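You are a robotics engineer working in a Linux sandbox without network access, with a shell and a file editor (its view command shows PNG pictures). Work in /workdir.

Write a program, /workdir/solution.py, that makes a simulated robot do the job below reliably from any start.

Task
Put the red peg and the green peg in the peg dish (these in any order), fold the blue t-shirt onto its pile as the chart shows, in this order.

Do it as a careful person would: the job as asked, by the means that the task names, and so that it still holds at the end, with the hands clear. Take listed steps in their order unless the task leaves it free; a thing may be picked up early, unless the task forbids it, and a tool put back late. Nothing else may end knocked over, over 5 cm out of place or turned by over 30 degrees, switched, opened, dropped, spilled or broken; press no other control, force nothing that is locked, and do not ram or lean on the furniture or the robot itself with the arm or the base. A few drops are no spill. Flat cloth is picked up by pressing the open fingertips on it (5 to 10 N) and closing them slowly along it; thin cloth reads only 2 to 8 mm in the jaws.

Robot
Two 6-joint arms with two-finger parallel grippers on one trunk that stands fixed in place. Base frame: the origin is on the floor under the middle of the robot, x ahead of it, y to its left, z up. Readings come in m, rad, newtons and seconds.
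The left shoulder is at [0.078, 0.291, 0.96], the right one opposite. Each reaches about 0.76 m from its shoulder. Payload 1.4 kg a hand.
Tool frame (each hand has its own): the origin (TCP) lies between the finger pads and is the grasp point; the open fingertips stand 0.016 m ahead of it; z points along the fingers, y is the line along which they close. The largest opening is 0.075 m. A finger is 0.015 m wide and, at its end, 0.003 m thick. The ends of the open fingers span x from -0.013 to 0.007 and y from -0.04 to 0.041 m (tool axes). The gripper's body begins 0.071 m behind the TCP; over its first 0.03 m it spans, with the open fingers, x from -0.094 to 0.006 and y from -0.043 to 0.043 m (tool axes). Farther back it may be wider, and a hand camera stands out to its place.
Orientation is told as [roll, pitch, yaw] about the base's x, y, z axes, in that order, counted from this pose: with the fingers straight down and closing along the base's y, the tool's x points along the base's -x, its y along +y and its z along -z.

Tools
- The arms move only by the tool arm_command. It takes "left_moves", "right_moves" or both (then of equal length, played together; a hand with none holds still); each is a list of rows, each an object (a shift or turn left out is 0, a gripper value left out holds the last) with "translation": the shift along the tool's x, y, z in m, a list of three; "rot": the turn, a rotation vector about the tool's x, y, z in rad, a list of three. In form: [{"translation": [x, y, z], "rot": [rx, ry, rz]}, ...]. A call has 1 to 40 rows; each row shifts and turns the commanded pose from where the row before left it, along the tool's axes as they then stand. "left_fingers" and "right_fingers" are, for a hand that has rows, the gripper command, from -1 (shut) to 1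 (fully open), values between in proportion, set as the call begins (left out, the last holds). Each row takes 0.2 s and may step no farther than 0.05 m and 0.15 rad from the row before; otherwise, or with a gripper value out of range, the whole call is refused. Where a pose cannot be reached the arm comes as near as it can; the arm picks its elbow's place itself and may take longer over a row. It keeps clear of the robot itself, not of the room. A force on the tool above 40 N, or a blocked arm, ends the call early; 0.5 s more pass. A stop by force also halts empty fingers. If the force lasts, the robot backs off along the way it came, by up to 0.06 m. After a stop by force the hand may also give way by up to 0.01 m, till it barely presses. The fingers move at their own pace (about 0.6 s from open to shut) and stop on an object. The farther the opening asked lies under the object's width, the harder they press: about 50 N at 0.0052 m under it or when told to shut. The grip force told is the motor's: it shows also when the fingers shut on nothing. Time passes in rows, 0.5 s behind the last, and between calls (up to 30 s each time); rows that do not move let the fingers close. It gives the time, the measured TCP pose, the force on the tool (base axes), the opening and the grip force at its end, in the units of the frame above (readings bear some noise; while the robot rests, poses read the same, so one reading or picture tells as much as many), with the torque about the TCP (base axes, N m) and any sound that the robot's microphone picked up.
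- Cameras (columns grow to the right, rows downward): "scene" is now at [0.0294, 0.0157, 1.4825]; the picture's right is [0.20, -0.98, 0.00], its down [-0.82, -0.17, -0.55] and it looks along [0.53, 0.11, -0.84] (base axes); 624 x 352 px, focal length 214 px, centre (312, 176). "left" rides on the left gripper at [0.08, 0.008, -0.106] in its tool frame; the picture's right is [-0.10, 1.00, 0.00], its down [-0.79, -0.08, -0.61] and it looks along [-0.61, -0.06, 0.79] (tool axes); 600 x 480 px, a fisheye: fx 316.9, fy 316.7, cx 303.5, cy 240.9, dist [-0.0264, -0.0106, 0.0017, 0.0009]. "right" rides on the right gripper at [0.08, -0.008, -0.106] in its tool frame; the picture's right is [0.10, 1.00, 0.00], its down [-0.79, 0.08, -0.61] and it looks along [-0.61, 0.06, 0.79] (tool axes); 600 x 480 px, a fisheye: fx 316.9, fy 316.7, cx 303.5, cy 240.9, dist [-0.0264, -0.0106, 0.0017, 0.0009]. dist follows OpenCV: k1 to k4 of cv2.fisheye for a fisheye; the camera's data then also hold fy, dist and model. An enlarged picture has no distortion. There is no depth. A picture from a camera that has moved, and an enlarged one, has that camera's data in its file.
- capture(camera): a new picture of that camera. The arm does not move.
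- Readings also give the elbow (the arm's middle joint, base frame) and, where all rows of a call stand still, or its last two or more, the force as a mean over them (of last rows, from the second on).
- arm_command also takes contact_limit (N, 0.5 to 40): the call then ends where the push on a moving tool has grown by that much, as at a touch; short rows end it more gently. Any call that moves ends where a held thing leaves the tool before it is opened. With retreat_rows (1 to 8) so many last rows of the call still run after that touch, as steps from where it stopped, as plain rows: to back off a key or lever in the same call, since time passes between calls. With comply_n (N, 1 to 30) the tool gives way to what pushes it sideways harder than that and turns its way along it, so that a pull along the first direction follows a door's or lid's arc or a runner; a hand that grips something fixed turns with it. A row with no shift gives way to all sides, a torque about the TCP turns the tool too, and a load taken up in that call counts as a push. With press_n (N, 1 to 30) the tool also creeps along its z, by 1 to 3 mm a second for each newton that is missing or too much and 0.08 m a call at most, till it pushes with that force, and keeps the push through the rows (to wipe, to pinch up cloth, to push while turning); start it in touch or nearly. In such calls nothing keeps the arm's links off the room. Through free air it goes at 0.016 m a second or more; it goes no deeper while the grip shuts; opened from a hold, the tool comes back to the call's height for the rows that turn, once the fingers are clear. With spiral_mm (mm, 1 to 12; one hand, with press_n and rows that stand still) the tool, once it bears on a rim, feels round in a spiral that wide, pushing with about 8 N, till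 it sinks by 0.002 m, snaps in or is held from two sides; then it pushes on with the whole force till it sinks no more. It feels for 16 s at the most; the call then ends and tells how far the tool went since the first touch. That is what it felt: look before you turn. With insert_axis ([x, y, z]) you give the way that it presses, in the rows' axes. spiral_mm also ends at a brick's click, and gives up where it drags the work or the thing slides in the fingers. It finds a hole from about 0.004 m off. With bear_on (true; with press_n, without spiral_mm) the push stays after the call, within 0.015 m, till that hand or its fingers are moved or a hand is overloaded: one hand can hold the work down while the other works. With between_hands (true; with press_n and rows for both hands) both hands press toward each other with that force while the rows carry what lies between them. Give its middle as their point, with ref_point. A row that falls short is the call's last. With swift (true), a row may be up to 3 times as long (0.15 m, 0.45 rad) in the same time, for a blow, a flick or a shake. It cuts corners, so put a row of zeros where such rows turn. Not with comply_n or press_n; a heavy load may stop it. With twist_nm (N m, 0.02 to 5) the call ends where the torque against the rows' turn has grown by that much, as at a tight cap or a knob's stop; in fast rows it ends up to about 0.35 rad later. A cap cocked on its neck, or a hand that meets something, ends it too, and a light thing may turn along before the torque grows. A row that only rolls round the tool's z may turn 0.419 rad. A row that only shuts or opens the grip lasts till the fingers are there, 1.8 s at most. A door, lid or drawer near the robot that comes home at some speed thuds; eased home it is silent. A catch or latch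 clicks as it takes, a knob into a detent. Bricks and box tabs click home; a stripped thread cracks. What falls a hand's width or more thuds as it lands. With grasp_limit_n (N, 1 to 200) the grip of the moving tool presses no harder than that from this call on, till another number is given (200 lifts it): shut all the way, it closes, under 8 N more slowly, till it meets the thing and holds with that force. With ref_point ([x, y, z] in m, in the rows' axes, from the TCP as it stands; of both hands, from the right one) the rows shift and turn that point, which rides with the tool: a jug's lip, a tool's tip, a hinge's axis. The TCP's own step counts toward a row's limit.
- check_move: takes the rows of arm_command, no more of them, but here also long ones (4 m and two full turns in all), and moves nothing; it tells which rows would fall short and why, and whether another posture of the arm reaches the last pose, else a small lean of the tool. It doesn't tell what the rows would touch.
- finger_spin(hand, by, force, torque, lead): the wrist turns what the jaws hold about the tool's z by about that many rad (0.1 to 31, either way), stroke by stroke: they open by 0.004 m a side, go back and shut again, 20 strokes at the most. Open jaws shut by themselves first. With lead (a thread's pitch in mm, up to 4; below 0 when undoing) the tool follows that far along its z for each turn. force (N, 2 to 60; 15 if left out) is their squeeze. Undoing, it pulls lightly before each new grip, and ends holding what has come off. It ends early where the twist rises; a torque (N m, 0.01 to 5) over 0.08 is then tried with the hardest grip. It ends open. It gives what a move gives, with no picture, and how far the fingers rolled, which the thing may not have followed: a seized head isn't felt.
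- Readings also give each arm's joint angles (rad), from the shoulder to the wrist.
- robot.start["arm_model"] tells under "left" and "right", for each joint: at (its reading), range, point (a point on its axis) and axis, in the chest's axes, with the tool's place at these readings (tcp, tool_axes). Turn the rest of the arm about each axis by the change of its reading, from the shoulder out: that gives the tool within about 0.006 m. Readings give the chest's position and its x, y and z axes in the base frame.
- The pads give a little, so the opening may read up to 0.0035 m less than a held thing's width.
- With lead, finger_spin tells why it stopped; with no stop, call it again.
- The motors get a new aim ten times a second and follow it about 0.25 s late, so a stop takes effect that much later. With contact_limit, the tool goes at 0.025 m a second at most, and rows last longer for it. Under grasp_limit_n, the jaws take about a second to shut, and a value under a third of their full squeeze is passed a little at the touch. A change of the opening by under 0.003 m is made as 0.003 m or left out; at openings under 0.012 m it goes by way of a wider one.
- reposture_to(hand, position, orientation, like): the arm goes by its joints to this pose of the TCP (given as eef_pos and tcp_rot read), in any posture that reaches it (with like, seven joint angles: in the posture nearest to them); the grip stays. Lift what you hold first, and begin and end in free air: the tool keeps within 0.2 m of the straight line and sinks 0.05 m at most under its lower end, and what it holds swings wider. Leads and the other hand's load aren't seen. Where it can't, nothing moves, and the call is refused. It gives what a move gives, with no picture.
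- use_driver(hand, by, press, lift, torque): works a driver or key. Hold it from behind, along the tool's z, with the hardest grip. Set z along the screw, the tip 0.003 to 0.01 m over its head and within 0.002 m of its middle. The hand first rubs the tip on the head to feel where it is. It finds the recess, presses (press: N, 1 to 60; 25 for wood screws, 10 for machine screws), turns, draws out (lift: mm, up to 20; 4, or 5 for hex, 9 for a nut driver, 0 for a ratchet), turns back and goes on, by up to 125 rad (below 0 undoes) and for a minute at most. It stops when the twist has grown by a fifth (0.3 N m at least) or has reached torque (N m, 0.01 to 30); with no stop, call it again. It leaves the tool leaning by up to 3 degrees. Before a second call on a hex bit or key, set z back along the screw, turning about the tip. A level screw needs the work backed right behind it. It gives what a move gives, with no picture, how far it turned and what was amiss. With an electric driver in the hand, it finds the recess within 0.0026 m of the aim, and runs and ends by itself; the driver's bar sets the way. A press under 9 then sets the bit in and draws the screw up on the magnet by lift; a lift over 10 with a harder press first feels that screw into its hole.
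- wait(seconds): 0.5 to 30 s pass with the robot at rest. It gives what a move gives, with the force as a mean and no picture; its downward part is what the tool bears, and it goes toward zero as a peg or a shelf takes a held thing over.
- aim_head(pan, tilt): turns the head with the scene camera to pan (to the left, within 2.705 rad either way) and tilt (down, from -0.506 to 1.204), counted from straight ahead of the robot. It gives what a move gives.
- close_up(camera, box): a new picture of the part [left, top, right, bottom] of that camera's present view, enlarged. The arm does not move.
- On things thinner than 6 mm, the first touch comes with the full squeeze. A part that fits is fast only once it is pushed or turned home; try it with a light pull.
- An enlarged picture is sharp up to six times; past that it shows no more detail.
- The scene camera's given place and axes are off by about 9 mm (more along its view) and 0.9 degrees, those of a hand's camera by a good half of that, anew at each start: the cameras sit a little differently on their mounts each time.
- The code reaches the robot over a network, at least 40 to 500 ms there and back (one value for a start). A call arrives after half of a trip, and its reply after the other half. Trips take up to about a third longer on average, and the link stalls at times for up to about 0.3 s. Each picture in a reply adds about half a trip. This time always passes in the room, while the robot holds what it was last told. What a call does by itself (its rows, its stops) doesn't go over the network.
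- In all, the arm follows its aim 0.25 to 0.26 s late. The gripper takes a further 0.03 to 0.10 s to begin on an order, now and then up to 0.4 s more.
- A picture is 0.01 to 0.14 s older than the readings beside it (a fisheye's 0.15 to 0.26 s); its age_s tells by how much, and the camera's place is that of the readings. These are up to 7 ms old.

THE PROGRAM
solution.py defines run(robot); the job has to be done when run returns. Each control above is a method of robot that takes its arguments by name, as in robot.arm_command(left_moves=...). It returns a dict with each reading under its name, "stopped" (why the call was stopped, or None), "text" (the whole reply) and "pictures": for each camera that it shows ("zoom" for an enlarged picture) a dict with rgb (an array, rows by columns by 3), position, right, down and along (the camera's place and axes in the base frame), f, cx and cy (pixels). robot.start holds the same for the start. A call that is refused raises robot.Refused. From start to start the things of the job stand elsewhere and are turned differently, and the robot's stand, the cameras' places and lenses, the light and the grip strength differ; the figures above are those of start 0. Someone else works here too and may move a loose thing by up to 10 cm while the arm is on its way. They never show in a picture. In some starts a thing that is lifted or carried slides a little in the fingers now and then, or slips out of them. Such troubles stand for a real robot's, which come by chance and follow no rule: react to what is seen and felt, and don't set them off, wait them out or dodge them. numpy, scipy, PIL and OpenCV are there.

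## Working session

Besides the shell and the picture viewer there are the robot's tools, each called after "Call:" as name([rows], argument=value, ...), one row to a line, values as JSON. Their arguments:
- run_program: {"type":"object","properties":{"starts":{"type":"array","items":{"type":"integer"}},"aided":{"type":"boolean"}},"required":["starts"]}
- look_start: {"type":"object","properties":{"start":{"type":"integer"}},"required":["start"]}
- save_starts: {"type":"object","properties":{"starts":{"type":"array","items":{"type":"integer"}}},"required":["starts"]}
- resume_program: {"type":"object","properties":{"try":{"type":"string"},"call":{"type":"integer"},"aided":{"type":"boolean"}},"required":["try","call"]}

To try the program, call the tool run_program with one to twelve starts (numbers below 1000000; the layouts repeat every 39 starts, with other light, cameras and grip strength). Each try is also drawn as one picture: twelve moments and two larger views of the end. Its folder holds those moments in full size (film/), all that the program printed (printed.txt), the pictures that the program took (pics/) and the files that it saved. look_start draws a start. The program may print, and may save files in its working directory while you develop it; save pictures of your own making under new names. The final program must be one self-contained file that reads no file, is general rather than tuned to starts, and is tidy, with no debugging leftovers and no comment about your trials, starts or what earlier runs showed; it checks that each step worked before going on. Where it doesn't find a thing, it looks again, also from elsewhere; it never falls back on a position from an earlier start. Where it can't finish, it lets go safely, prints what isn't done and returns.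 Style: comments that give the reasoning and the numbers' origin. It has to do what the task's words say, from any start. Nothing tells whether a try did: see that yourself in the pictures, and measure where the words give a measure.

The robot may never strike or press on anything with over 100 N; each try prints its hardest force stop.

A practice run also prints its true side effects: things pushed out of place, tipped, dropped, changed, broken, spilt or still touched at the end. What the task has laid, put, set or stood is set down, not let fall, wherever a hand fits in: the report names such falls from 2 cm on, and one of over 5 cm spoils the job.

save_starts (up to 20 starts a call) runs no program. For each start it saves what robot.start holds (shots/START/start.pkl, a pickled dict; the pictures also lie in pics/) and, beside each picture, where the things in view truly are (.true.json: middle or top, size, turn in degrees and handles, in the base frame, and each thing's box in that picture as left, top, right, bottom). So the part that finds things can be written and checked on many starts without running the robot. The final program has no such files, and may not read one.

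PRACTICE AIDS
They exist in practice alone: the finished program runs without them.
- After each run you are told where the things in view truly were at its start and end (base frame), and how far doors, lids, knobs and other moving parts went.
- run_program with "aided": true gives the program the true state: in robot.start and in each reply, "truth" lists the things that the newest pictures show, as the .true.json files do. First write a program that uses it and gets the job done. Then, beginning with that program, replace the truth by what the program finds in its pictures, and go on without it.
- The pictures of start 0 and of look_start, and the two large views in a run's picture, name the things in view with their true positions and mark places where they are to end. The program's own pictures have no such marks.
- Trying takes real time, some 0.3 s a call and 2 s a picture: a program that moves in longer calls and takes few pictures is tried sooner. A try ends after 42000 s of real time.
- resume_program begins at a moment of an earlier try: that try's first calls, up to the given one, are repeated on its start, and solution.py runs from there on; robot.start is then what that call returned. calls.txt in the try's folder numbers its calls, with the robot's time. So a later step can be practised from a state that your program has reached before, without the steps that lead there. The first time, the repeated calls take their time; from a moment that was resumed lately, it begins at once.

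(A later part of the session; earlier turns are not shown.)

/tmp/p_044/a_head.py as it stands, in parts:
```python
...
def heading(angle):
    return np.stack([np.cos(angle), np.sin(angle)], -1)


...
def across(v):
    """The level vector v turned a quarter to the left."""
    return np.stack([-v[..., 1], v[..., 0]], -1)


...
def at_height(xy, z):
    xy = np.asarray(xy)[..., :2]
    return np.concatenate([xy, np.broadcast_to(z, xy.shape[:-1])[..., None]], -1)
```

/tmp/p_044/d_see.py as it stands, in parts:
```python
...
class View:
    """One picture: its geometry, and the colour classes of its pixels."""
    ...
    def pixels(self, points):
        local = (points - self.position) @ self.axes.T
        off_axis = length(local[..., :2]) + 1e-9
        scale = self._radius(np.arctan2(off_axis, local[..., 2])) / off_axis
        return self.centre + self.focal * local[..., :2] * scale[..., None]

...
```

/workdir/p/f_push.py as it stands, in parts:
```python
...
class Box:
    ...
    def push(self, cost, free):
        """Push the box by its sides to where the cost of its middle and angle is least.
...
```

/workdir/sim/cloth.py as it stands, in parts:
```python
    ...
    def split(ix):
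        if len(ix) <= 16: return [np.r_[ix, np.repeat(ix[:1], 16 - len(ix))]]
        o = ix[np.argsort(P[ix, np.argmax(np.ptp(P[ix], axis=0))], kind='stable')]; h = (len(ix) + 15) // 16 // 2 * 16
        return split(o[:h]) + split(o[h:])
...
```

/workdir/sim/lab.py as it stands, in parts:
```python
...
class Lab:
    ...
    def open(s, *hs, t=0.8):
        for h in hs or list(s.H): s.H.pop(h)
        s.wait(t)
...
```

View /workdir/view/a.png

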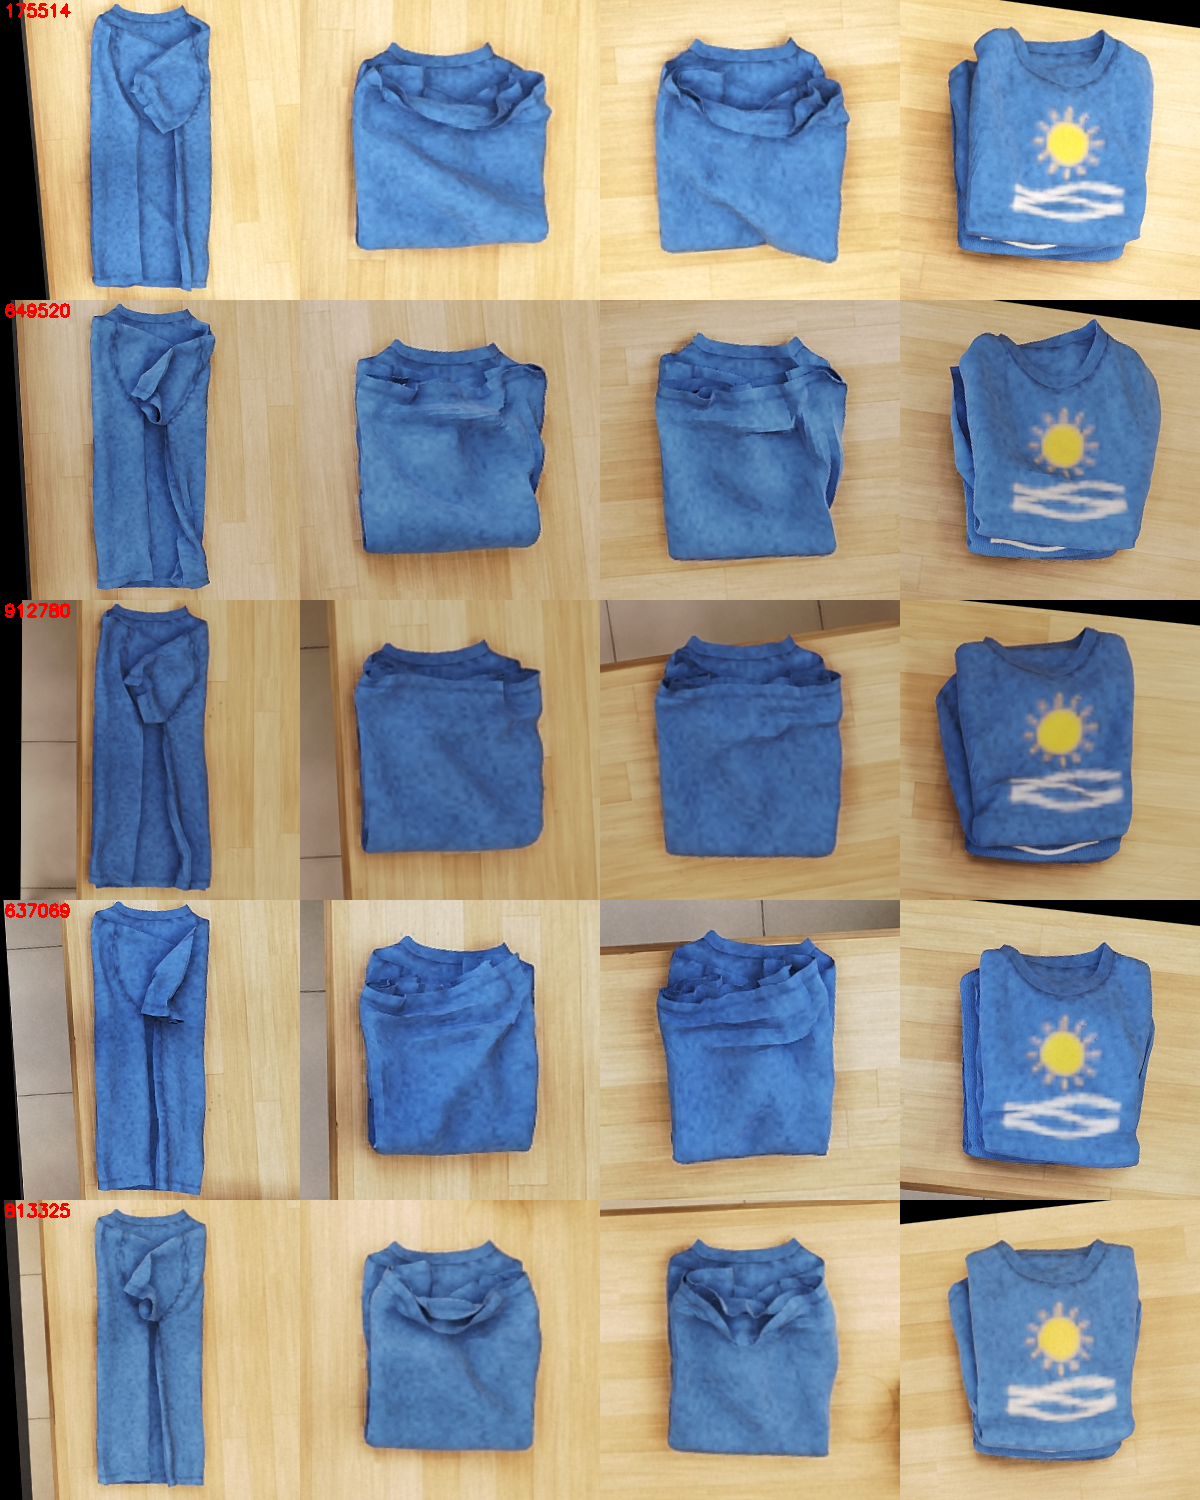

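View /workdir/view/b.png

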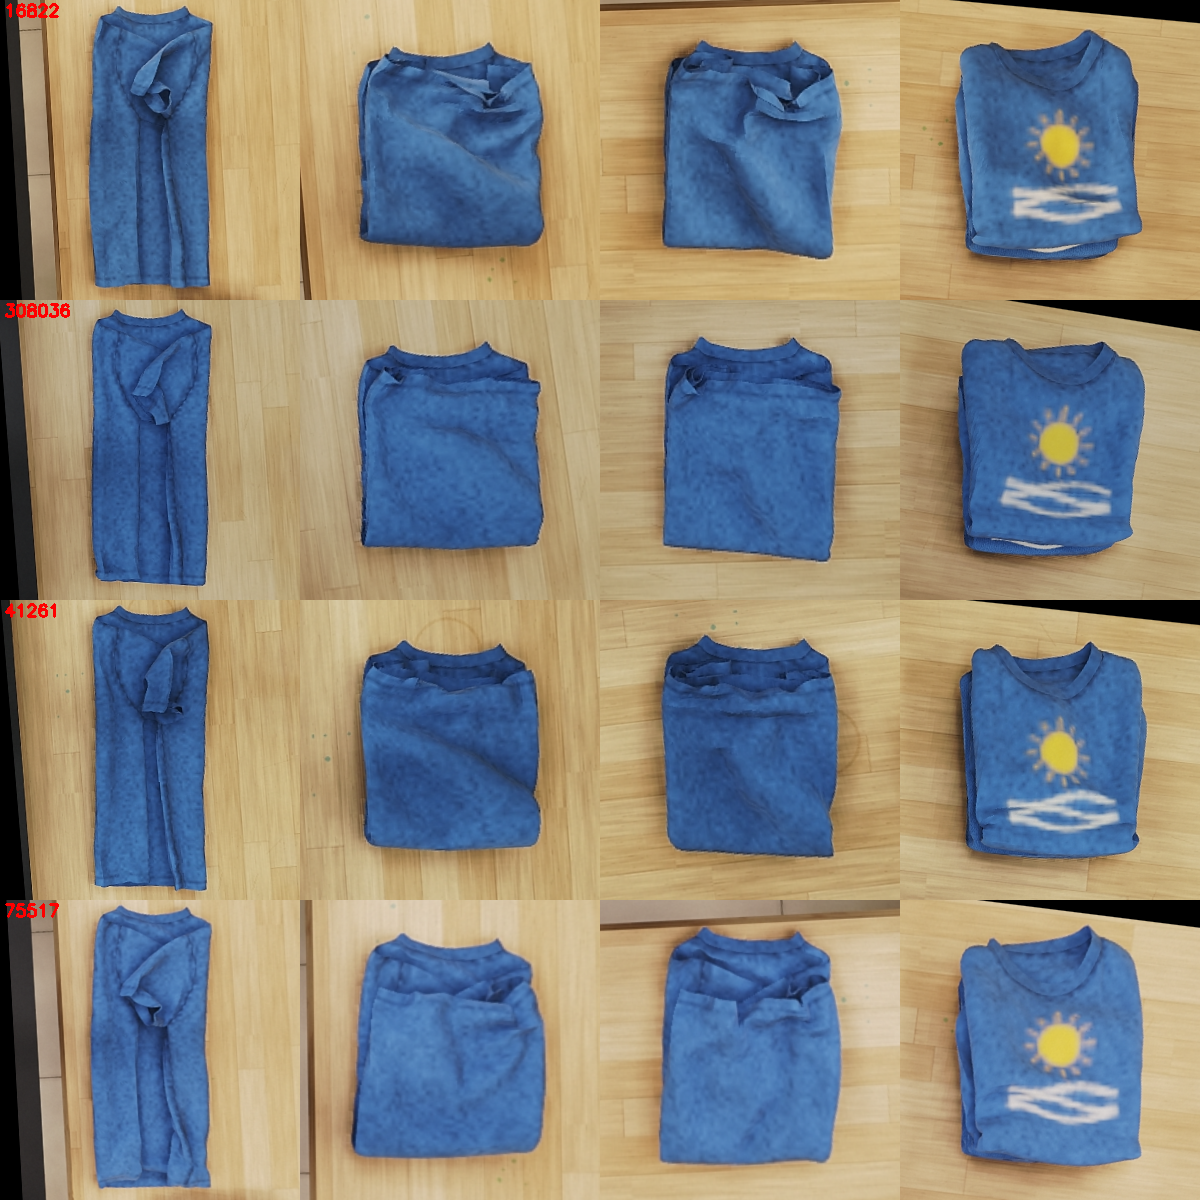

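```bash
cd /workdir; cat > /tmp/piles.py <<'E'
import glob,cv2,numpy as np,json,re,sys
sys.path.insert(0,'/workdir/tools'); import prog
G=globals(); prog.use(G,'h')
def load(f):
    j=json.load(open(f[:-4]+'.json')); j['rgb']=cv2.imread(f)[...,::-1]; return View(j)
def top(v,c,ang,z,r,n=200):
    g=np.stack(np.meshgrid(np.linspace(r,-r,n),np.linspace(r,-r,n),indexing='ij'),-1)
    g=c+g[...,:1]*heading(ang)+g[...,1:]*across(heading(ang))
    w=v.pixels(at_height(g,z)).astype(np.float32); return cv2.remap(np.ascontiguousarray(v.rgb[...,::-1]),w,None,cv2.INTER_LINEAR)
rows=[]
for d in sys.argv[2:]:
    L=open(d+'/log.txt').read().split('\n'); z=sorted(glob.glob(d+'/pics/*zoom*.png'))
    num=lambda s:[float(x) for x in re.findall(r'-?\d+\.\d*',s)]
    t=[];last=''
    for k,l in enumerate(L):
        if '# push pile' in l: last='side '+l.split()[4]+' '+l.split()[6]
        if '# drag goal' in l: last='drag'
        if '# pile [' in l and (last or not t):
            P=num(l); im=top(load(z[sum(' close_up' in x for x in L[:k])-1]),np.array(P[:2]),np.radians(P[2]),0.782,0.17)
            cv2.putText(im,last or d.split('start')[1],(4,14),0,0.5,(0,0,255),1); t.append(im); last=''
    t=(t+[0*t[0]]*7)[:7]; rows.append(np.hstack(t))
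cv2.imwrite(sys.argv[1],np.vstack(rows))
E
python /tmp/piles.py view/a.png keep/045_start{313,322,336,340,346,343,321}; grep -c 'on pile' keep/0{39,40,41,42}*/log.txt | grep -v ':0'; grep -A14 'side 0' keep/045_start346/log.txt | cut -c1-170;  grep -A14 'side 0' keep/045_start340/log.txt | cut -c1-170; grep -A14 'side 0' keep/045_start313/log.txt | cut -c1-170
```

```text
keep/039_start79/log.txt:1
keep/039_start81/log.txt:2
keep/039_start85/log.txt:2
keep/040_start126/log.txt:2
keep/040_start130/log.txt:1
keep/040_start131/log.txt:2
keep/040_start149/log.txt:1
keep/041_start160/log.txt:2
keep/041_start167/log.txt:2
keep/041_start175/log.txt:1
keep/041_start181/log.txt:2
keep/042_start211/log.txt:1
keep/042_start233/log.txt:1
   # push pile side 0 slant 0.0 way 0.0961 turn -16.5133 expect [ 0.58  -0.031] hand 0 opening 0.075 short 0.0
   # transit fault 0.0013
 26 t=45.6 cpu 0.9 real 10 arm_command left_moves=9 left_fingers=1.0 swift=True
      l p=[ 0.328 -0.034  0.835] F=[-0.7, 1.6, 1.9] w=0.075
   # lag mm [-2. -4.  7.] mrad [ -4.  11.  14. -16.  11.   2.]
   # lead fault 0.0023
 27 t=47.5 cpu 0.0 real 6 arm_command left_moves=6
      l p=[ 0.331 -0.033  0.758] F=[-2.1, -0.3, 10.8] w=0.0748
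   # lag mm [ 15. -17.  24.] mrad [ -5.  43.  23.  12. -28.  -4.]
 28 t=48.4 cpu 0.0 real 3 arm_command left_moves=1
      l p=[ 0.33  -0.033  0.758] F=[-1.7, 2.0, 8.7] w=0.0748
   # lag mm [ 16. -15.  20.] mrad [ -1.  35.  18.  23. -28.  -2.]
   # push level 0.0041 [-1.7  2.   8.7]
   # lead fault 0.0013
 29 t=52.4 cpu 0.0 real 14 arm_command left_moves=16
   # push pile side 0 slant -0.25 way 0.1266 turn -10.883 expect [ 0.581 -0.302] hand 1 opening 0.075 short 0.0
   # transit fault 0.0014
 19 t=38.3 cpu 1.0 real 15 arm_command right_moves=7 right_fingers=1.0 swift=True
      r p=[ 0.31  -0.382  0.836] F=[3.1, -3.0, 0.4] w=0.075
   # lag mm [-3. -3. -1.] mrad [ 12. -11.  11. -21.  -4.  16.]
   # lead fault 0.0021
 20 t=40.1 cpu 0.0 real 8 arm_command right_moves=6
      r p=[ 0.311 -0.38   0.762] F=[-1.3, 0.4, 2.9] w=0.0749
      !! stopped in row 5 (right hand): the force on the tool passed its limit at 40 N (the readings are from after the stop); the commanded pose is now the measured one
   # lag mm [ 0. -0.  0.] mrad [0. 0. 0. 0. 0. 0.]
 21 t=41.5 cpu 0.0 real 5 arm_command right_moves=3
      r p=[ 0.31  -0.38   0.761] F=[-0.5, 1.4, 6.7] w=0.0749
   # lag mm [18. -5. 10.] mrad [ 0. 25. 12. 29. 19.  4.]
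   # push level 0.0071 [-0.5  1.4  6.7]
   # lead fault 0.0014
   # push pile side 0 slant -0.25 way 0.042 turn 0.0 expect [ 0.515 -0.223] hand 1 opening 0.075 short 0.0
   # transit fault 0.0017
 29 t=54.2 cpu 0.6 real 4 arm_command right_moves=6 right_fingers=1.0 swift=True
      r p=[ 0.331 -0.156  0.835] F=[0.1, 0.3, 1.3] w=0.075
   # lag mm [1. 2. 5.] mrad [  3.  11.  10. -15.  11.   1.]
   # lead fault 0.0023
 30 t=56.1 cpu 0.0 real 4 arm_command right_moves=6
      r p=[ 0.331 -0.156  0.758] F=[-2.6, -0.2, 15.7] w=0.0746
   # lag mm [19. 11. 18.] mrad [ -6.  48.  18.  10. -19.  -6.]
 31 t=57.0 cpu 0.0 real 3 arm_command right_moves=1
      r p=[ 0.331 -0.155  0.758] F=[-1.5, -0.5, 9.0] w=0.0746
   # lag mm [21. 10. 14.] mrad [ -1.  30.  15.  37. -18.  -1.]
   # push level 0.0045 [-1.5 -0.5  9. ]
   # lead fault 0.0014
 32 t=60.1 cpu 0.0 real 8 arm_command right_moves=12
--
   # push pile side 0 slant -0.125 way 0.042 turn 0.0 expect [ 0.523 -0.221] hand 1 opening 0.075 short 0.03
   # transit fault 0.0014
 35 t=65.1 cpu 0.8 real 5 arm_command right_moves=6 right_fingers=1.0 swift=True
      r p=[ 0.335 -0.166  0.834] F=[-0.6, 0.7, 1.9] w=0.075
   # lag mm [0. 4. 4.] mrad [ -9.   8.  10. -12.   3.  -4.]
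   # lead fault 0.0019
 36 t=67.0 cpu 0.0 real 4 arm_command right_moves=6
      r p=[ 0.335 -0.168  0.759] F=[-3.3, 2.0, 17.5] w=0.0748
   # lag mm [18. 11. 19.] mrad [-10.  52.  21.  -1. -21.  -2.]
 37 t=67.9 cpu 0.0 real 2 arm_command right_moves=1
      r p=[ 0.335 -0.167  0.76 ] F=[-0.5, 1.6, 9.3] w=0.0748
   # lag mm [21.  9. 14.] mrad [ -2.  30.  17.  33. -21.  -0.]
   # push level 0.0058 [-0.5  1.6  9.3]
   # lead fault 0.0014
 38 t=71.6 cpu 0.0 real 11 arm_command right_moves=15
```

View /workdir/view/a.png

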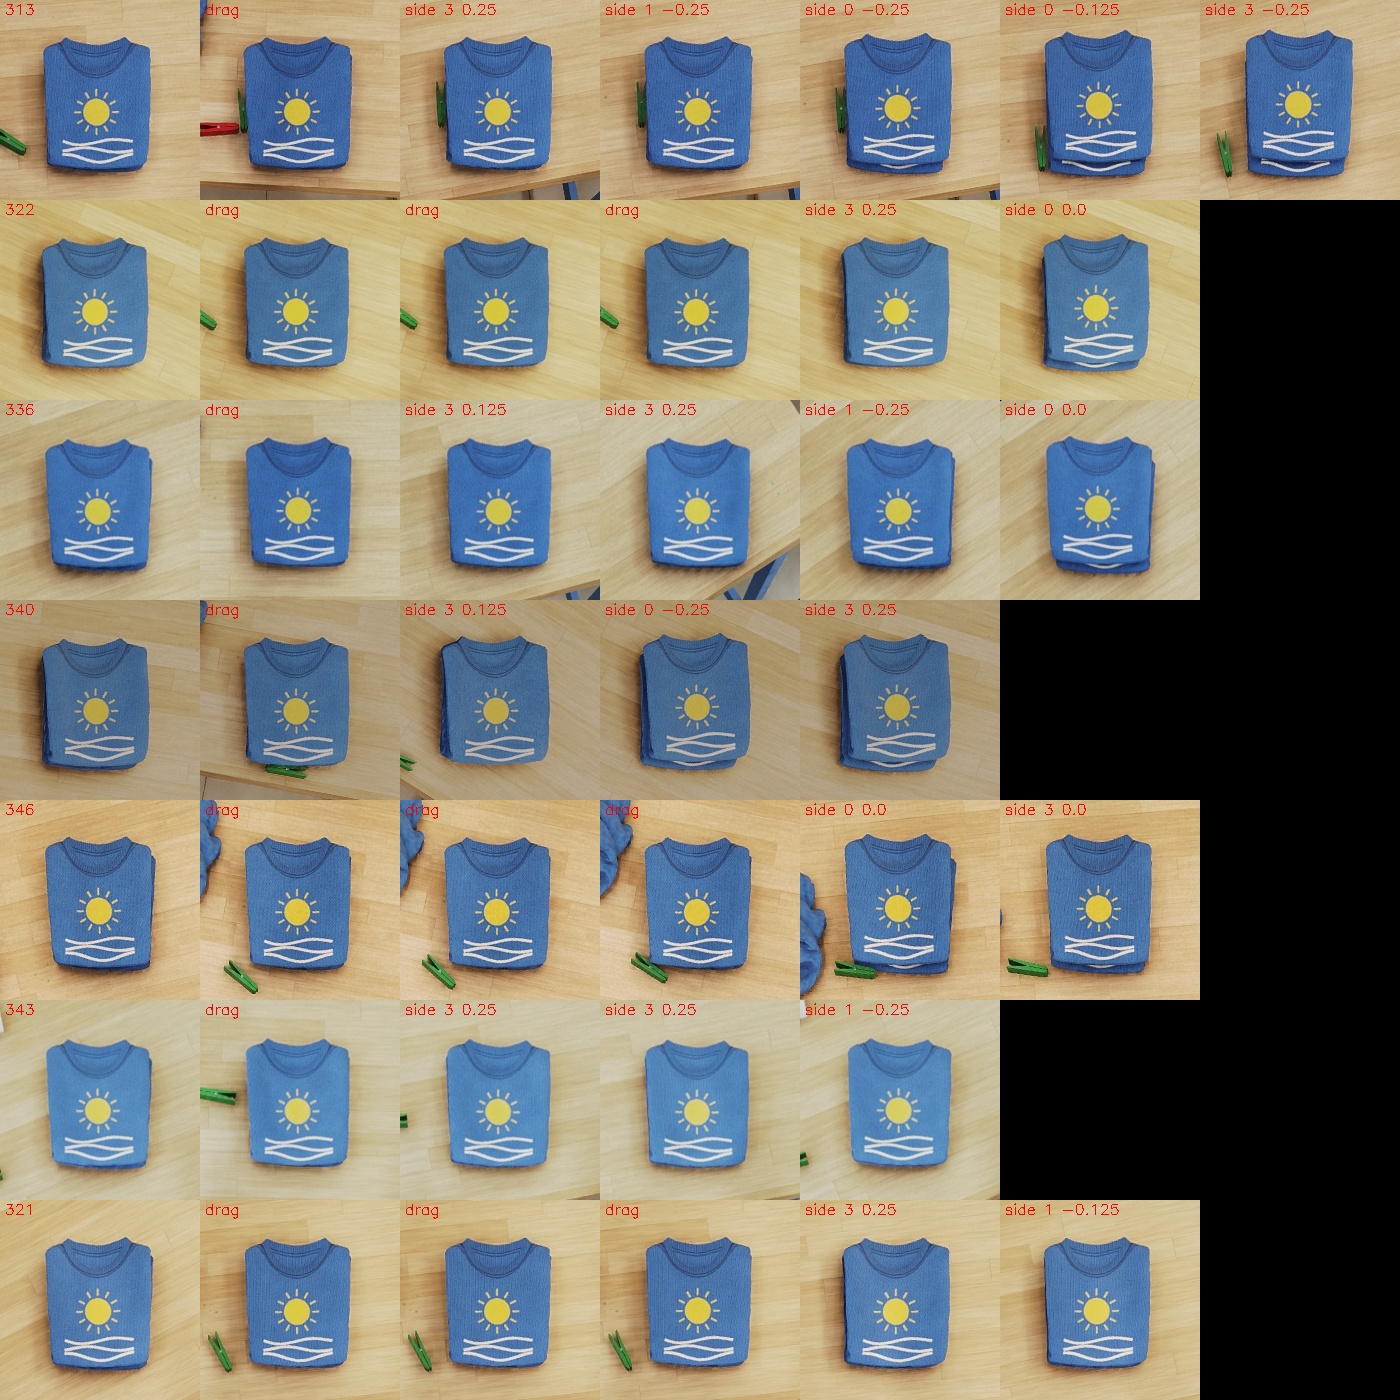

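```bash
cd /workdir; cat p/a_head.py p/e_arms.py; sed -n 1,120p p/h_spread.py
```

```text
"""Put two pegs in their dish, then fold a crumpled t-shirt onto its pile."""
import contextlib
import itertools
import time

import cv2
import numpy as np
from scipy import ndimage
from scipy.spatial.transform import Rotation

TABLE = 0.74                       # height of the table top, m
UP = np.array([0.0, 0.0, 1.0])
HANDS = ('left', 'right')
LEFT, RIGHT = 0, 1


class Trouble(Exception):
    """A step that cannot be done."""


class Slip(Trouble):
    """A step that went wrong, and is worth another try."""


class Blocked(Slip):
    """A pose that the arms did not get to."""


def length(v):
    return np.sqrt(np.einsum('...i,...i', v, v))


def unit(v):
    return v / (length(v)[..., None] + 1e-12)


def heading(angle):
    return np.stack([np.cos(angle), np.sin(angle)], -1)


def bearing(v):
    return np.arctan2(v[..., 1], v[..., 0])


def across(v):
    """The level vector v turned a quarter to the left."""
    return np.stack([-v[..., 1], v[..., 0]], -1)


def beyond(values):
    return np.maximum(values, 0)


def wrap(angle, period=2 * np.pi):
    return (angle + period / 2) % period - period / 2


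def at_height(xy, z):
    xy = np.asarray(xy)[..., :2]
    return np.concatenate([xy, np.broadcast_to(z, xy.shape[:-1])[..., None]], -1)


# ---------------------------------------------------------------- the robot
# Each joint trails its command by LAG_BIAS +- LAG_FRICTION (rad), by the way it last turned.
LAG_BIAS = np.array([0.0, 0.003, -0.005, 0.004, -0.001, 0.0])
LAG_FRICTION = np.array([0.004, 0.012, 0.011, 0.008, 0.006, 0.006])
PARK = np.array([inverse(hand, np.array([0.162, 0.473 * SIDE[hand], 1.024]),
                         tool_axes(1.05 * SIDE[hand], 0.2)) for hand in BOTH])
# A try ends after 42000 s of real time, of which a twentieth is kept in hand. In robot's time,
# five fresh starts on the shirt are thought enough.
TIME_LIMIT, PATIENCE = 40000.0, 1400.0


class Body:
    """Arms and cameras: plays joint paths as rows, and takes pictures."""

    def __init__(self, robot):
        self.robot, self.reading, self.room = robot, robot.start, Room()
        self.began = time.monotonic()
        self.aim = self.joints()              # what the arms were last told
        self.refusal = ''                     # the reply to the last rows, if the robot cut them short
        self.mounts = ([], [])                # measured errors of the hand cameras' places
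        self.offsets = ([np.zeros(2)], [np.zeros(2)])   # where a hand found things, less where the head did
        self.pinched = [DOWN, DOWN]           # tool axes in which the held cloth lies untwisted
        for hand in BOTH:
            self._correct_mount(hand, View(robot.start['pictures'][HANDS[hand]]))

    def time_left(self):
        """Seconds of robot's time that remain, at the pace so far."""
        used, spent = self.reading['t'], time.monotonic() - self.began
        return min(PATIENCE, used * TIME_LIMIT / spent) - used

    def pose(self, hand):
        axes = Rotation.from_euler('xyz', self.reading[HANDS[hand] + '_tcp_rot']).as_matrix() @ DOWN
        return self.reading[HANDS[hand] + '_eef_pos'] + TIP * axes[:, 2], axes

    def joints(self):
        return np.array([inverse(hand, *self.pose(hand)) for hand in BOTH])

    def tip(self, hand):
        return self.pose(hand)[0]

    def offset(self, hand):
        """Where this hand finds things, less where the head sees them."""
        return np.median(self.offsets[hand][-5:], 0)

    def mean_offset(self):
        return (self.offset(LEFT) + self.offset(RIGHT)) / 2

    def opening(self, hand):
        return self.reading[HANDS[hand] + '_gripper_width']

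    def force(self, hand):
        return np.array(self.reading[HANDS[hand] + '_contact_force'])

    def _send(self, path, hands, opening, **options):
        call = {}
        for hand in hands:
            tip, axes, _ = forward(hand, np.vstack([self.aim[hand], path[:, hand]]))
            back = np.swapaxes(axes[:-1], 1, 2)
            shifts = (back @ np.diff(tip - TIP * axes[..., 2], axis=0)[..., None])[..., 0]
            turns = Rotation.from_matrix(back @ axes[1:]).as_rotvec()
            call[HANDS[hand] + '_moves'] = [{'translation': shift, 'rot': turn} for shift, turn
                                            in zip(shifts.tolist(), turns.tolist())]
            if opening is not None:
                call[HANDS[hand] + '_fingers'] = float(2 * opening / FULL_OPENING - 1)
        self.reading = self.robot.arm_command(**call, **options)
        # After a stop the robot counts on from where the arms are.
        self.refusal = self.reading['text'] if 'hand out of reach' in self.reading['text'] else ''
        done = not (self.reading['stopped'] or self.refusal)
        self.aim[hands] = (path[-1] if done else self.joints())[hands]
        for hand in hands if self.refusal else []:
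            self._settle(hand)
        return done

    def _settle(self, hand):
        """Make the present pose the commanded one, which is unknown after rows that fell short."""
        self.aim[hand], name = self.joints()[hand], HANDS[hand]
        with contextlib.suppress(self.robot.Refused):
            self.reading = self.robot.reposture_to(hand=name, position=self.reading[name + '_eef_pos'],
                                                   orientation=self.reading[name + '_tcp_rot'])

    def play(self, path, hands, speed=0.24, opening=None, **options):
        """Follow a joint path from where the arms are, at one speed or one for each of its legs.

        False if a stop ended it.
        """
        hands, path = list(hands), np.array(path)
        path[1:] += LAG_BIAS + LAG_FRICTION * np.tanh(np.diff(path, axis=0) / 0.008)
        path[0] = self.aim
        knots = np.arange(len(path))
        fine = np.linspace(0, knots[-1], 8 * knots[-1] + 1)

        def along(where):
            return np.apply_along_axis(lambda q: np.interp(where, knots, q), 0, path)

        tip, axes, _ = forward(np.array(hands), along(fine)[:, hands])
        # A row lasts 0.2 s, and may shift 0.05 m and turn 0.15 rad, or three times that if swift.
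        swift = np.max(speed) > 0.245
        shift = length(np.diff(tip - TIP * axes[..., 2], axis=0))
        shift /= 0.2 * np.repeat(speed * np.ones(knots[-1]), 8)[:, None]
        turn = length(np.diff(axes, axis=0).reshape(len(fine) - 1, -1, 9)) / np.sqrt(2)
        rows = np.r_[0, np.cumsum(np.maximum(shift, turn / (0.3 if swift else 0.14)).max(1) + 1e-6)]
        path = along(np.interp(np.linspace(0, rows[-1], int(rows[-1]) + 2)[1:], rows, fine))
        if swift:
            options['swift'] = True
        return all(self._send(path[k:k + 40], hands, opening, **options)
                   for k in range(0, len(path), 40))

    def fingers(self, hands, opening, **options):
        """Open or shut the jaws. Rows that creep by a hair take less time than one that stands still."""
        self._send(self.aim + 0.0004 * np.array([1, -1, 0])[:, None, None], list(hands), opening, **options)

    def grasp(self, hand, force):
        """Shut the jaws with a limited force. They are slow at that, so wait till they rest."""
        for _ in range(4):
            before = self.opening(hand)
            self._send(self.aim[None], [hand], 0.0, grasp_limit_n=force)
            if abs(self.opening(hand) - before) < 0.002:
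                break

    def lead(self, tracks, twist=0.1, turns=None, **options):
        """Lead the tips through {hand: points}; twist tells how firmly they keep their axes."""
        path = plan_carry(self.room, self.joints(), tracks, turns, twist)
        while not self.play(path, tracks, **options) and self.refusal and self._keep_wider():
            passed = np.argmin(sum(length(track - self.tip(hand)) for hand, track in tracks.items()))
            rest = {hand: track[min(passed + 1, len(track) - 1):] for hand, track in tracks.items()}
            path, options = plan_carry(self.room, self.joints(), rest), {'speed': 0.15}
        self.room.wider[:] = 0

    def _keep_wider(self):
        """After a stop, keep farther from the other arm if that was in the way, else from the room."""
        self.room.wider[int('other arm' in self.refusal)] += 1.5 * MARGIN
        return self.room.wider.sum() < 4 * MARGIN

    def press(self, targets, force, opening=None, side=UP):
        """Bring the tips to {hand: point}, from above or another side, and push down with about that force.

        The soft arm is commanded past the point; where the surface proves to be lower than
        reckoned, the force falls short and the push is renewed from where the hand has got to.
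        """
        tracks = {hand: point + np.outer([0.025, 0.012, 0], side) for hand, point in targets.items()}
        path = plan_carry(self.room, self.joints(), tracks, twist=0.1)
        hands, speed = list(targets), [0.2, 0.1, 0.04, 0.05]        # a faster touch is a knock
        for _ in range(3):
            pushed = [pressing(hand, path[-1, hand], force) for hand in BOTH]
            self.play([*path, pushed], hands, speed, opening)
            hands = [hand for hand in hands if not 0.75 * force < self.force(hand)[2] < force + 6]
            if not hands:
                break
            path, speed = self.joints()[None], 0.05

    def transit(self, goals, speed=0.45, **options):
        """Go to joint goals {hand: q} through free air; after a stop, by a wider way."""
        while True:
            path, fault = plan_transit(self.room, self.joints(), goals)
            note('transit fault', fault)  #dev
            done = fault < 2 * MARGIN and self.play(path, goals, speed, **options)
            if done or not self._keep_wider():
                break
        self.room.wider[:] = 0
        if not done:
            raise Blocked('there is no free way for the arms')

    def parked(self, hand):
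        return np.abs(self.aim[hand] - PARK[hand]).max() < 0.1

    def park(self, hands=BOTH):
        """Take the hands out of the scene camera's view."""
        if away := {hand: PARK[hand] for hand in hands if not self.parked(hand)}:
            self.transit(away)

    def scene(self, region=None):
        """A picture from the head, enlarged to some points on the table if they are given."""
        if region is None:
            self.wide = View(self.robot.capture(camera='scene')['pictures']['scene'])
            return self.wide
        pixels, size = self.wide.pixels(at_height(region, TABLE)), self.wide.rgb.shape[1::-1]
        box = np.clip([pixels.min(0), pixels.max(0)], 0, size).astype(int)
        return View(self.robot.close_up(camera='scene', box=box.ravel().tolist())['pictures']['zoom'])

    def hand_view(self, hand):
        """A picture from a hand, in which places compare well with that hand's readings."""
        picture = self.robot.capture(camera=HANDS[hand])['pictures'][HANDS[hand]]
        return self._correct_mount(hand, View(picture))

    def _correct_mount(self, hand, view):
        """Shift the camera so that it sees the two fingertips where they are."""
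        tip, axes = self.pose(hand)
        dark = (view.light < np.log(75)) & ~view.blue
        labels = cv2.connectedComponents(cv2.medianBlur(dark.astype(np.uint8), 5))[1]
        column, row = view.pixels(tip - 0.096 * axes[:, 2]).astype(int)
        gripper = dark & (labels == np.bincount(labels[row - 30:row, column - 40:column + 40].ravel(),
                                                dark[row - 30:row, column - 40:column + 40].ravel()).argmax())
        view.hidden = cv2.dilate((gripper | (view.light < np.log(16))).astype(np.uint8), np.ones((9, 9))) > 0
        half = self.opening(hand) / 2 + 0.0015
        tips = tip + np.array([[0.005, -half, 0], [0.005, half, 0]]) @ axes.T
        expected, seen = view.pixels(tips), []
        for column, row in expected.astype(int):
            rows, columns = np.nonzero(gripper[row - 45:row + 40, column - 35:column + 35])
            if len(rows) and 0 < rows.min() and np.count_nonzero(rows < rows.min() + 8) < 90:
                seen.append([column - 35 + columns[rows < rows.min() + 3].mean(), row - 45 + rows.min()])
        if half > 0.018 and len(seen) == 2 and length(np.diff(seen - expected, axis=0)[0]) < 16:
            rays = view.rays(seen)
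            off_ray = np.eye(3) - rays[:, :, None] * rays[:, None, :]
            self.mounts[hand].append(axes.T @ np.linalg.solve(
                off_ray.sum(0) + 0.02 * np.eye(3), np.einsum('kij,kj', off_ray, tips - view.position)))
            note('mount', hand, self.mounts[hand][-1] * 1000)  #dev
        if self.mounts[hand]:
            view.position += axes @ np.median(self.mounts[hand], 0)
        return view


# ---------------------------------------------------------------- spreading the shirt
# The outline of half the shirt as it lies flat: distance from the middle line, height above the hem.
PATTERN = np.array([[0.04, 0], [0.148, 0], [0.15, 0.245], [0.19, 0.23], [0.245, 0.305], [0.137, 0.378], [0.052, 0.423]])
HALF_BODY, (PEAK, SHIRT_LENGTH) = PATTERN[2, 0], PATTERN[-1] + [0.003, 0]
LONGEST = 0.52                                  # the shirt's diagonal: it hangs no lower than this
FOLDED_WIDTH, FOLDED_LENGTH = 0.18, 0.22        # as the chart and the pile have them
FOLD = FOLDED_WIDTH / 2                         # from the middle line
SPREADING, FINISHING = 100.0, 130.0             # robot's time for spreading the shirt, and for all after that, s
TOLERANCE = 0.025                               # by the task, for the size and for the edges on the pile


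class Stage:
    """The place on the table where the shirt is worked on, lying sideways, with the pile and the dish.

    "out" runs across the shirt, away from the robot, and "along" to the left.
    """

    def __init__(self, body, table):
        self.body, self.table = body, table
        self.pile = find_pile(body, table)
        self.dish = Box(body, 'dish', dish_map, DISH_SIZE, DISH_RIM, *rectangle(table.dish)[::2])
        x, y, turn = (a.ravel() for a in np.meshgrid(
            np.arange(0.25, 0.6, 0.01), np.arange(-0.36, 0.36, 0.015), np.arange(-1.0, 0.55, 0.1)))
        middle = np.stack([x, y], -1)

        def grid(outs, alongs):
            return placed(np.array(list(itertools.product(outs, alongs))), middle, turn)

        covered = grid([-0.1, 0, 0.1, 0.2, 0.25], np.linspace(-0.23, 0.23, 5))
        cost = (beyond(0.025 - sample(distance_to(table.chart), covered)).max(1)
                + 3 * beyond(0.005 - sample(table.depth, covered)).max(1)
                + 2 * beyond(0.27 - grid([-0.11], [-0.18, 0.18])[..., 0]).max(1) + 0.05 * turn ** 2)
        for hand in BOTH:
            corners = np.hstack([grid([0.137], [0.197 * SIDE[hand]]), grid([0.18], [0.14 * SIDE[hand]])])
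            cost += 6 * beyond(length(corners - WAIST[hand, :2]) - 0.48).max(1) ** 2
        best = np.argmin(cost)
        self.middle, self.out, self.along = middle[best], heading(turn[best]), across(heading(turn[best]))
        self.near = max(-0.1, 0.05 - sample(table.depth, self.middle))     # loose cloth slides off an edge
        self.hem_hand = None                # on whose side the hem lay when the shirt was last turned over
        note('stage', self.middle, turn[best], 'cost', cost[best])  #dev

    def at(self, out, along=0.0):
        """A place on the stage, as the hands reckon it."""
        return self.middle + self.body.mean_offset() + out * self.out + along * self.along

    def spots(self):
        """The places that are considered for the folded shirt."""
        return self.middle + np.stack(np.mgrid[-0.1:0.1:0.005, -0.2:0.2:0.005], -1).reshape(-1, 2)

    def shirt(self, height=0.003):
        """Map of the shirt, from a picture of the stage or else of the whole table."""
        for region in (self.middle + np.array([[-0.2, -0.38], [0.36, 0.38], [-0.2, 0.38], [0.36, -0.38]]), None):
            self.view = self.body.scene(region)
            allowed = ~grown(self.pile.cover, 0.012) & ~self.table.chart & (self.table.depth > -0.06)
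            if found := parts(cloth_map(self.view, TABLE + height) & allowed & (length(MAP_POINTS) < 0.95), 0.006):
                tell(self.body, 'seen')  #dev
                return found[0]
        raise Trouble('the shirt is not in sight')

    def free(self, *things):
        """Map of the distance to the chart, some other things, and the table's edge."""
        return np.minimum(distance_to(np.any([self.table.chart, *things], 0)), self.table.depth + 0.03)

    def clear(self):
        """Slide the pile and the dish out of the room to either side that the shirt and the hands take."""
        for box, side, room, other in ((self.pile, -1, 0.275, self.dish), (self.dish, 1, 0.255, self.pile)):
            def gap(middle, angle):
                return np.min(side * (placed(CORNERS * box.size, middle, angle) - self.middle) @ self.along, -1)

            def cost(middle, angle):
                return (beyond(room + 0.025 - gap(middle, angle)) + 0.2 * box.from_home(middle, angle)
                        + beyond(0.05 - sample(self.table.depth, middle)) + beyond(0.32 - middle[..., 0]))

            if gap(box.middle, box.angle) < room:
                if box is self.pile:
                    box.drag(cost)
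                else:
                    box.push(cost, self.free(other.map, self.shirt()))

    def restore(self):
        """Push both back to within 0.02 m and 0.2 rad; more pushes would only shift the pile's layers."""
        for box, other in ((self.pile, self.dish), (self.dish, self.pile)):
            def cost(middle, angle):
                return beyond(length(middle - box.home[0]) - 0.018) + 0.1 * beyond(np.abs(wrap(angle - box.home[1])) - 0.2)

            with contextlib.suppress(Blocked):
                box.push(cost, self.free(other.map))
            self.body.park()
        for box in (self.pile, self.dish):
            if length(box.middle - box.home[0]) > 0.045:
                raise Trouble(f'the {box.name} is not back in its place')


class Lie:
    """How the shirt lies, by the outline of its far side: its hem's middle, and its ways across and up."""

    def __init__(self, cloth, stage):
        start = MAP_POINTS[cloth].mean(0) + 0.08 * stage.out, bearing(stage.out)
        edge = along_border(PATTERN, 0.016) - [0.1, 0.2]
        # Shoulder and armpit tell best how it lies; the hem's corner or the cuff may be tucked under.
        upper, inner = edge[(edge[:, 0] < 0.11) & (edge[:, 1] > -0.1)], edge[edge[:, 0] < 0.08]
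        fits = [fit_shape(cloth, upper * [1, -SIDE[hand]], *start, 0.12, 0.4) for hand in BOTH]
        self.hem_hand = int(np.argmin([fit[0] - 0.002 * (hand == stage.hem_hand) for hand, fit in enumerate(fits)]))
        rough, middle, angle = fits[self.hem_hand]
        whole = fit_shape(cloth, inner * [1, -SIDE[self.hem_hand]], middle, angle, 0.012, 0.12)
        # A smooth side fits within 0.005 m, and any other outline within some 0.012 m.
        self.smooth = whole[0] < 0.0085
        middle, angle = whole[1:] if self.smooth else (middle, angle)
        self.cloth, self.out = cloth, heading(angle)
        self.up = -SIDE[self.hem_hand] * across(self.out)
        self.origin = middle - 0.1 * self.out - 0.2 * self.up
        self.sideways = (self.smooth or rough < 0.0095) and area(cloth) > 0.06
        # Smooth, it is 0.39 m long on the line of the far fold; a shorter one is tucked under or twisted.
        self.sideways &= np.sum(sample(cloth.astype(float), self.at(FOLD - 0.008, np.arange(-0.1, 0.5, CELL)[:, None]))) * CELL > 0.355
        # The sleeve draws the fit by up to 0.015 m, so the collar is told by its own far peak.
        border = outline(cloth)
        outs, ups = np.array([self.out, self.up]) @ (border - self.origin).T
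        self.peak = border[np.argmax(ndimage.uniform_filter1d(ups - 2 * beyond(np.abs(outs - PEAK) - 0.03), 7, mode='wrap'))]
        self.fold, outward, straight = straight_side(cloth, -self.out)
        self.inward = -outward
```

```bash
cd /workdir; cat /tmp/dpush.py; python - <<'E'
import glob,re,numpy as np
num=lambda s:[float(x) for x in re.findall(r'-?\d+\.?\d*(?:e-?\d+)?',s)]
for f in sorted(glob.glob('keep/04[45]*/log.txt')):
    P=None;push=None
    for l in open(f):
        if '# push pile' in l: push=num(l)
        if '# pile [' in l:
            Q=num(l)
            if push and P and Q[3]<0.009:
                side,slant,way,turn,ex,ey,hand,op=push[:8]
                a=np.radians(P[2])+side*np.pi/2; i=np.array([np.cos(a),np.sin(a)]); n=np.array([-i[1],i[0]])
                e=np.array([ex,ey])-P[:2]; r=np.array(Q[:2])-P[:2]
                print(f[5:20],'side',int(side),'slant',slant,'hand',int(hand),'op %.3f'%op,'in %.3f %.3f'%(e@i,r@i),'lat %.3f %.3f'%(e@n,r@n),'turn %.1f %.1f'%(turn,Q[2]-P[2]),'at',P[:2])
            P=Q;push=None
E
```

```text
import sys; sys.path.insert(0,'/workdir/tools')
from dry import *
import dry
RealBox=DBox.__mro__[1]
def job(n):
    b,st=world(n); DBox.push=RealBox.push
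    st.cloth=rect([0.39,0.11],0,np.array([0.215,0.19])); fetch_pile(st,st.cloth); st.pile.top=PILE_TOP+0.025
    out=[step(b,lambda:st.restore()), str([(a[1][0],a[3],float(a[5]),float(round(a[7],2)),int(a[9]),'LR'[int(a[13])],float(round(a[15],3))) for a in LOG if a[0]=='push']), str((st.pile.middle-st.pile.home[0]).round(3))]
    b,st=world(n) if False else (b,st)

    DBox.push=lambda s,cost,free:s.drag(cost)
    return f'{n} '+' | '.join(out)
if __name__=='__main__':
    from multiprocessing import Pool
    for r in Pool(2).map(job,[int(a) for a in sys.argv[1:]]): print(r)
044_start175514 side 3 slant -0.25 hand 1 op 0.075 in 0.070 0.082 lat -0.022 -0.022 turn -6.3 -14.1 at [0.382, -0.192]
044_start308036 side 3 slant -0.25 hand 1 op 0.075 in 0.053 0.037 lat -0.017 -0.016 turn -4.8 -9.8 at [0.396, -0.206]
044_start41261/ side 3 slant 0.0 hand 1 op 0.075 in 0.220 0.190 lat 0.000 0.003 turn 0.0 -0.7 at [0.403, -0.185]
044_start511282 side 3 slant -0.25 hand 0 op 0.015 in 0.071 0.028 lat -0.014 0.005 turn 6.3 -0.9 at [0.567, -0.225]
044_start637069 side 3 slant 0.25 hand 1 op 0.075 in 0.220 0.233 lat 0.019 -0.006 turn -18.9 -25.4 at [0.42, -0.152]
044_start637069 side 0 slant 0.25 hand 1 op 0.050 in 0.092 -0.001 lat 0.023 -0.000 turn 0.0 0.0 at [0.44, -0.384]
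044_start649520 side 3 slant -0.25 hand 1 op 0.075 in 0.092 0.086 lat -0.031 -0.026 turn -8.3 -14.7 at [0.388, -0.183]
044_start649520 side 2 slant -0.25 hand 1 op 0.075 in 0.031 0.042 lat -0.008 -0.000 turn 0.0 -0.7 at [0.375, -0.272]
044_start75517/ side 3 slant 0.25 hand 1 op 0.075 in 0.031 0.035 lat 0.008 0.010 turn 2.7 2.0 at [0.417, -0.175]
044_start813325 side 3 slant 0.25 hand 1 op 0.075 in 0.161 0.138 lat 0.042 0.033 turn 0.0 0.7 at [0.411, -0.161]
044_start813325 side 3 slant 0.25 hand 1 op 0.075 in 0.095 0.092 lat 0.017 0.008 turn -8.3 -8.3 at [0.428, -0.302]
044_start813325 side 0 slant 0.0 hand 1 op 0.034 in 0.032 0.001 lat -0.001 0.001 turn -5.5 0.3 at [0.427, -0.394]
044_start912780 side 3 slant 0.25 hand 1 op 0.075 in 0.072 0.065 lat 0.010 -0.001 turn -12.5 -20.4 at [0.433, -0.161]
045_start313/lo side 3 slant 0.25 hand 1 op 0.075 in 0.123 0.149 lat 0.031 -0.006 turn 0.0 -13.6 at [0.462, -0.105]
045_start313/lo side 1 slant -0.25 hand 1 op 0.075 in 0.071 0.050 lat -0.018 -0.004 turn 0.0 2.1 at [0.463, -0.254]
045_start313/lo side 0 slant -0.25 hand 1 op 0.075 in 0.041 0.007 lat -0.011 -0.002 turn 0.0 -1.4 at [0.476, -0.206]
045_start313/lo side 0 slant -0.125 hand 1 op 0.075 in 0.041 0.073 lat -0.005 0.011 turn 0.0 3.6 at [0.483, -0.209]
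045_start313/lo side 3 slant -0.25 hand 1 op 0.021 in 0.041 0.038 lat -0.012 -0.009 turn -3.6 -7.9 at [0.557, -0.211]
045_start314/lo side 3 slant 0.125 hand 1 op 0.075 in 0.126 0.128 lat 0.017 -0.012 turn 0.0 -12.2 at [0.418, -0.204]
045_start321/lo side 3 slant 0.25 hand 1 op 0.075 in 0.162 0.173 lat 0.042 0.031 turn 0.0 0.0 at [0.407, -0.184]
045_start321/lo side 1 slant -0.125 hand 1 op 0.075 in 0.053 0.049 lat -0.011 -0.003 turn -9.5 -5.2 at [0.421, -0.359]
045_start322/lo side 3 slant 0.25 hand 1 op 0.075 in 0.123 0.122 lat 0.031 0.013 turn 0.0 0.7 at [0.451, -0.151]
045_start322/lo side 0 slant 0.0 hand 1 op 0.075 in 0.055 0.036 lat -0.000 0.002 turn 0.0 2.1 at [0.5, -0.263]
045_start336/lo side 3 slant 0.125 hand 1 op 0.075 in 0.096 0.094 lat 0.005 -0.007 turn -8.3 -14.7 at [0.443, -0.125]
045_start336/lo side 3 slant 0.25 hand 1 op 0.075 in 0.125 0.123 lat 0.019 0.004 turn -10.9 -18.0 at [0.435, -0.219]
045_start336/lo side 1 slant -0.25 hand 1 op 0.075 in 0.162 0.157 lat -0.041 -0.030 turn 0.0 -1.4 at [0.406, -0.339]
045_start336/lo side 0 slant 0.0 hand 1 op 0.075 in 0.024 0.020 lat 0.000 -0.001 turn 4.2 0.6 at [0.518, -0.225]
045_start340/lo side 3 slant 0.125 hand 1 op 0.075 in 0.120 0.111 lat 0.039 0.035 turn 21.8 21.8 at [0.404, -0.225]
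045_start340/lo side 0 slant -0.25 hand 1 op 0.075 in 0.118 0.103 lat -0.043 -0.017 turn -10.9 -7.3 at [0.458, -0.328]
045_start340/lo side 3 slant 0.25 hand 1 op 0.075 in 0.094 0.096 lat 0.017 -0.001 turn -8.3 -8.3 at [0.555, -0.288]
045_start343/lo side 3 slant 0.25 hand 1 op 0.075 in 0.072 0.052 lat 0.010 0.003 turn -12.5 -12.5 at [0.438, -0.142]
045_start343/lo side 3 slant 0.25 hand 1 op 0.075 in 0.093 0.082 lat 0.024 0.016 turn 0.0 0.0 at [0.442, -0.194]
045_start343/lo side 1 slant -0.25 hand 1 op 0.075 in 0.053 0.065 lat -0.015 -0.013 turn -4.8 -11.9 at [0.442, -0.278]
045_start346/lo side 0 slant 0.0 hand 0 op 0.075 in 0.094 0.102 lat -0.013 -0.015 turn -16.5 -17.2 at [0.485, -0.036]
045_start346/lo side 3 slant 0.0 hand 0 op 0.034 in 0.055 0.043 lat 0.000 -0.001 turn 0.0 1.4 at [0.588, -0.031]
```

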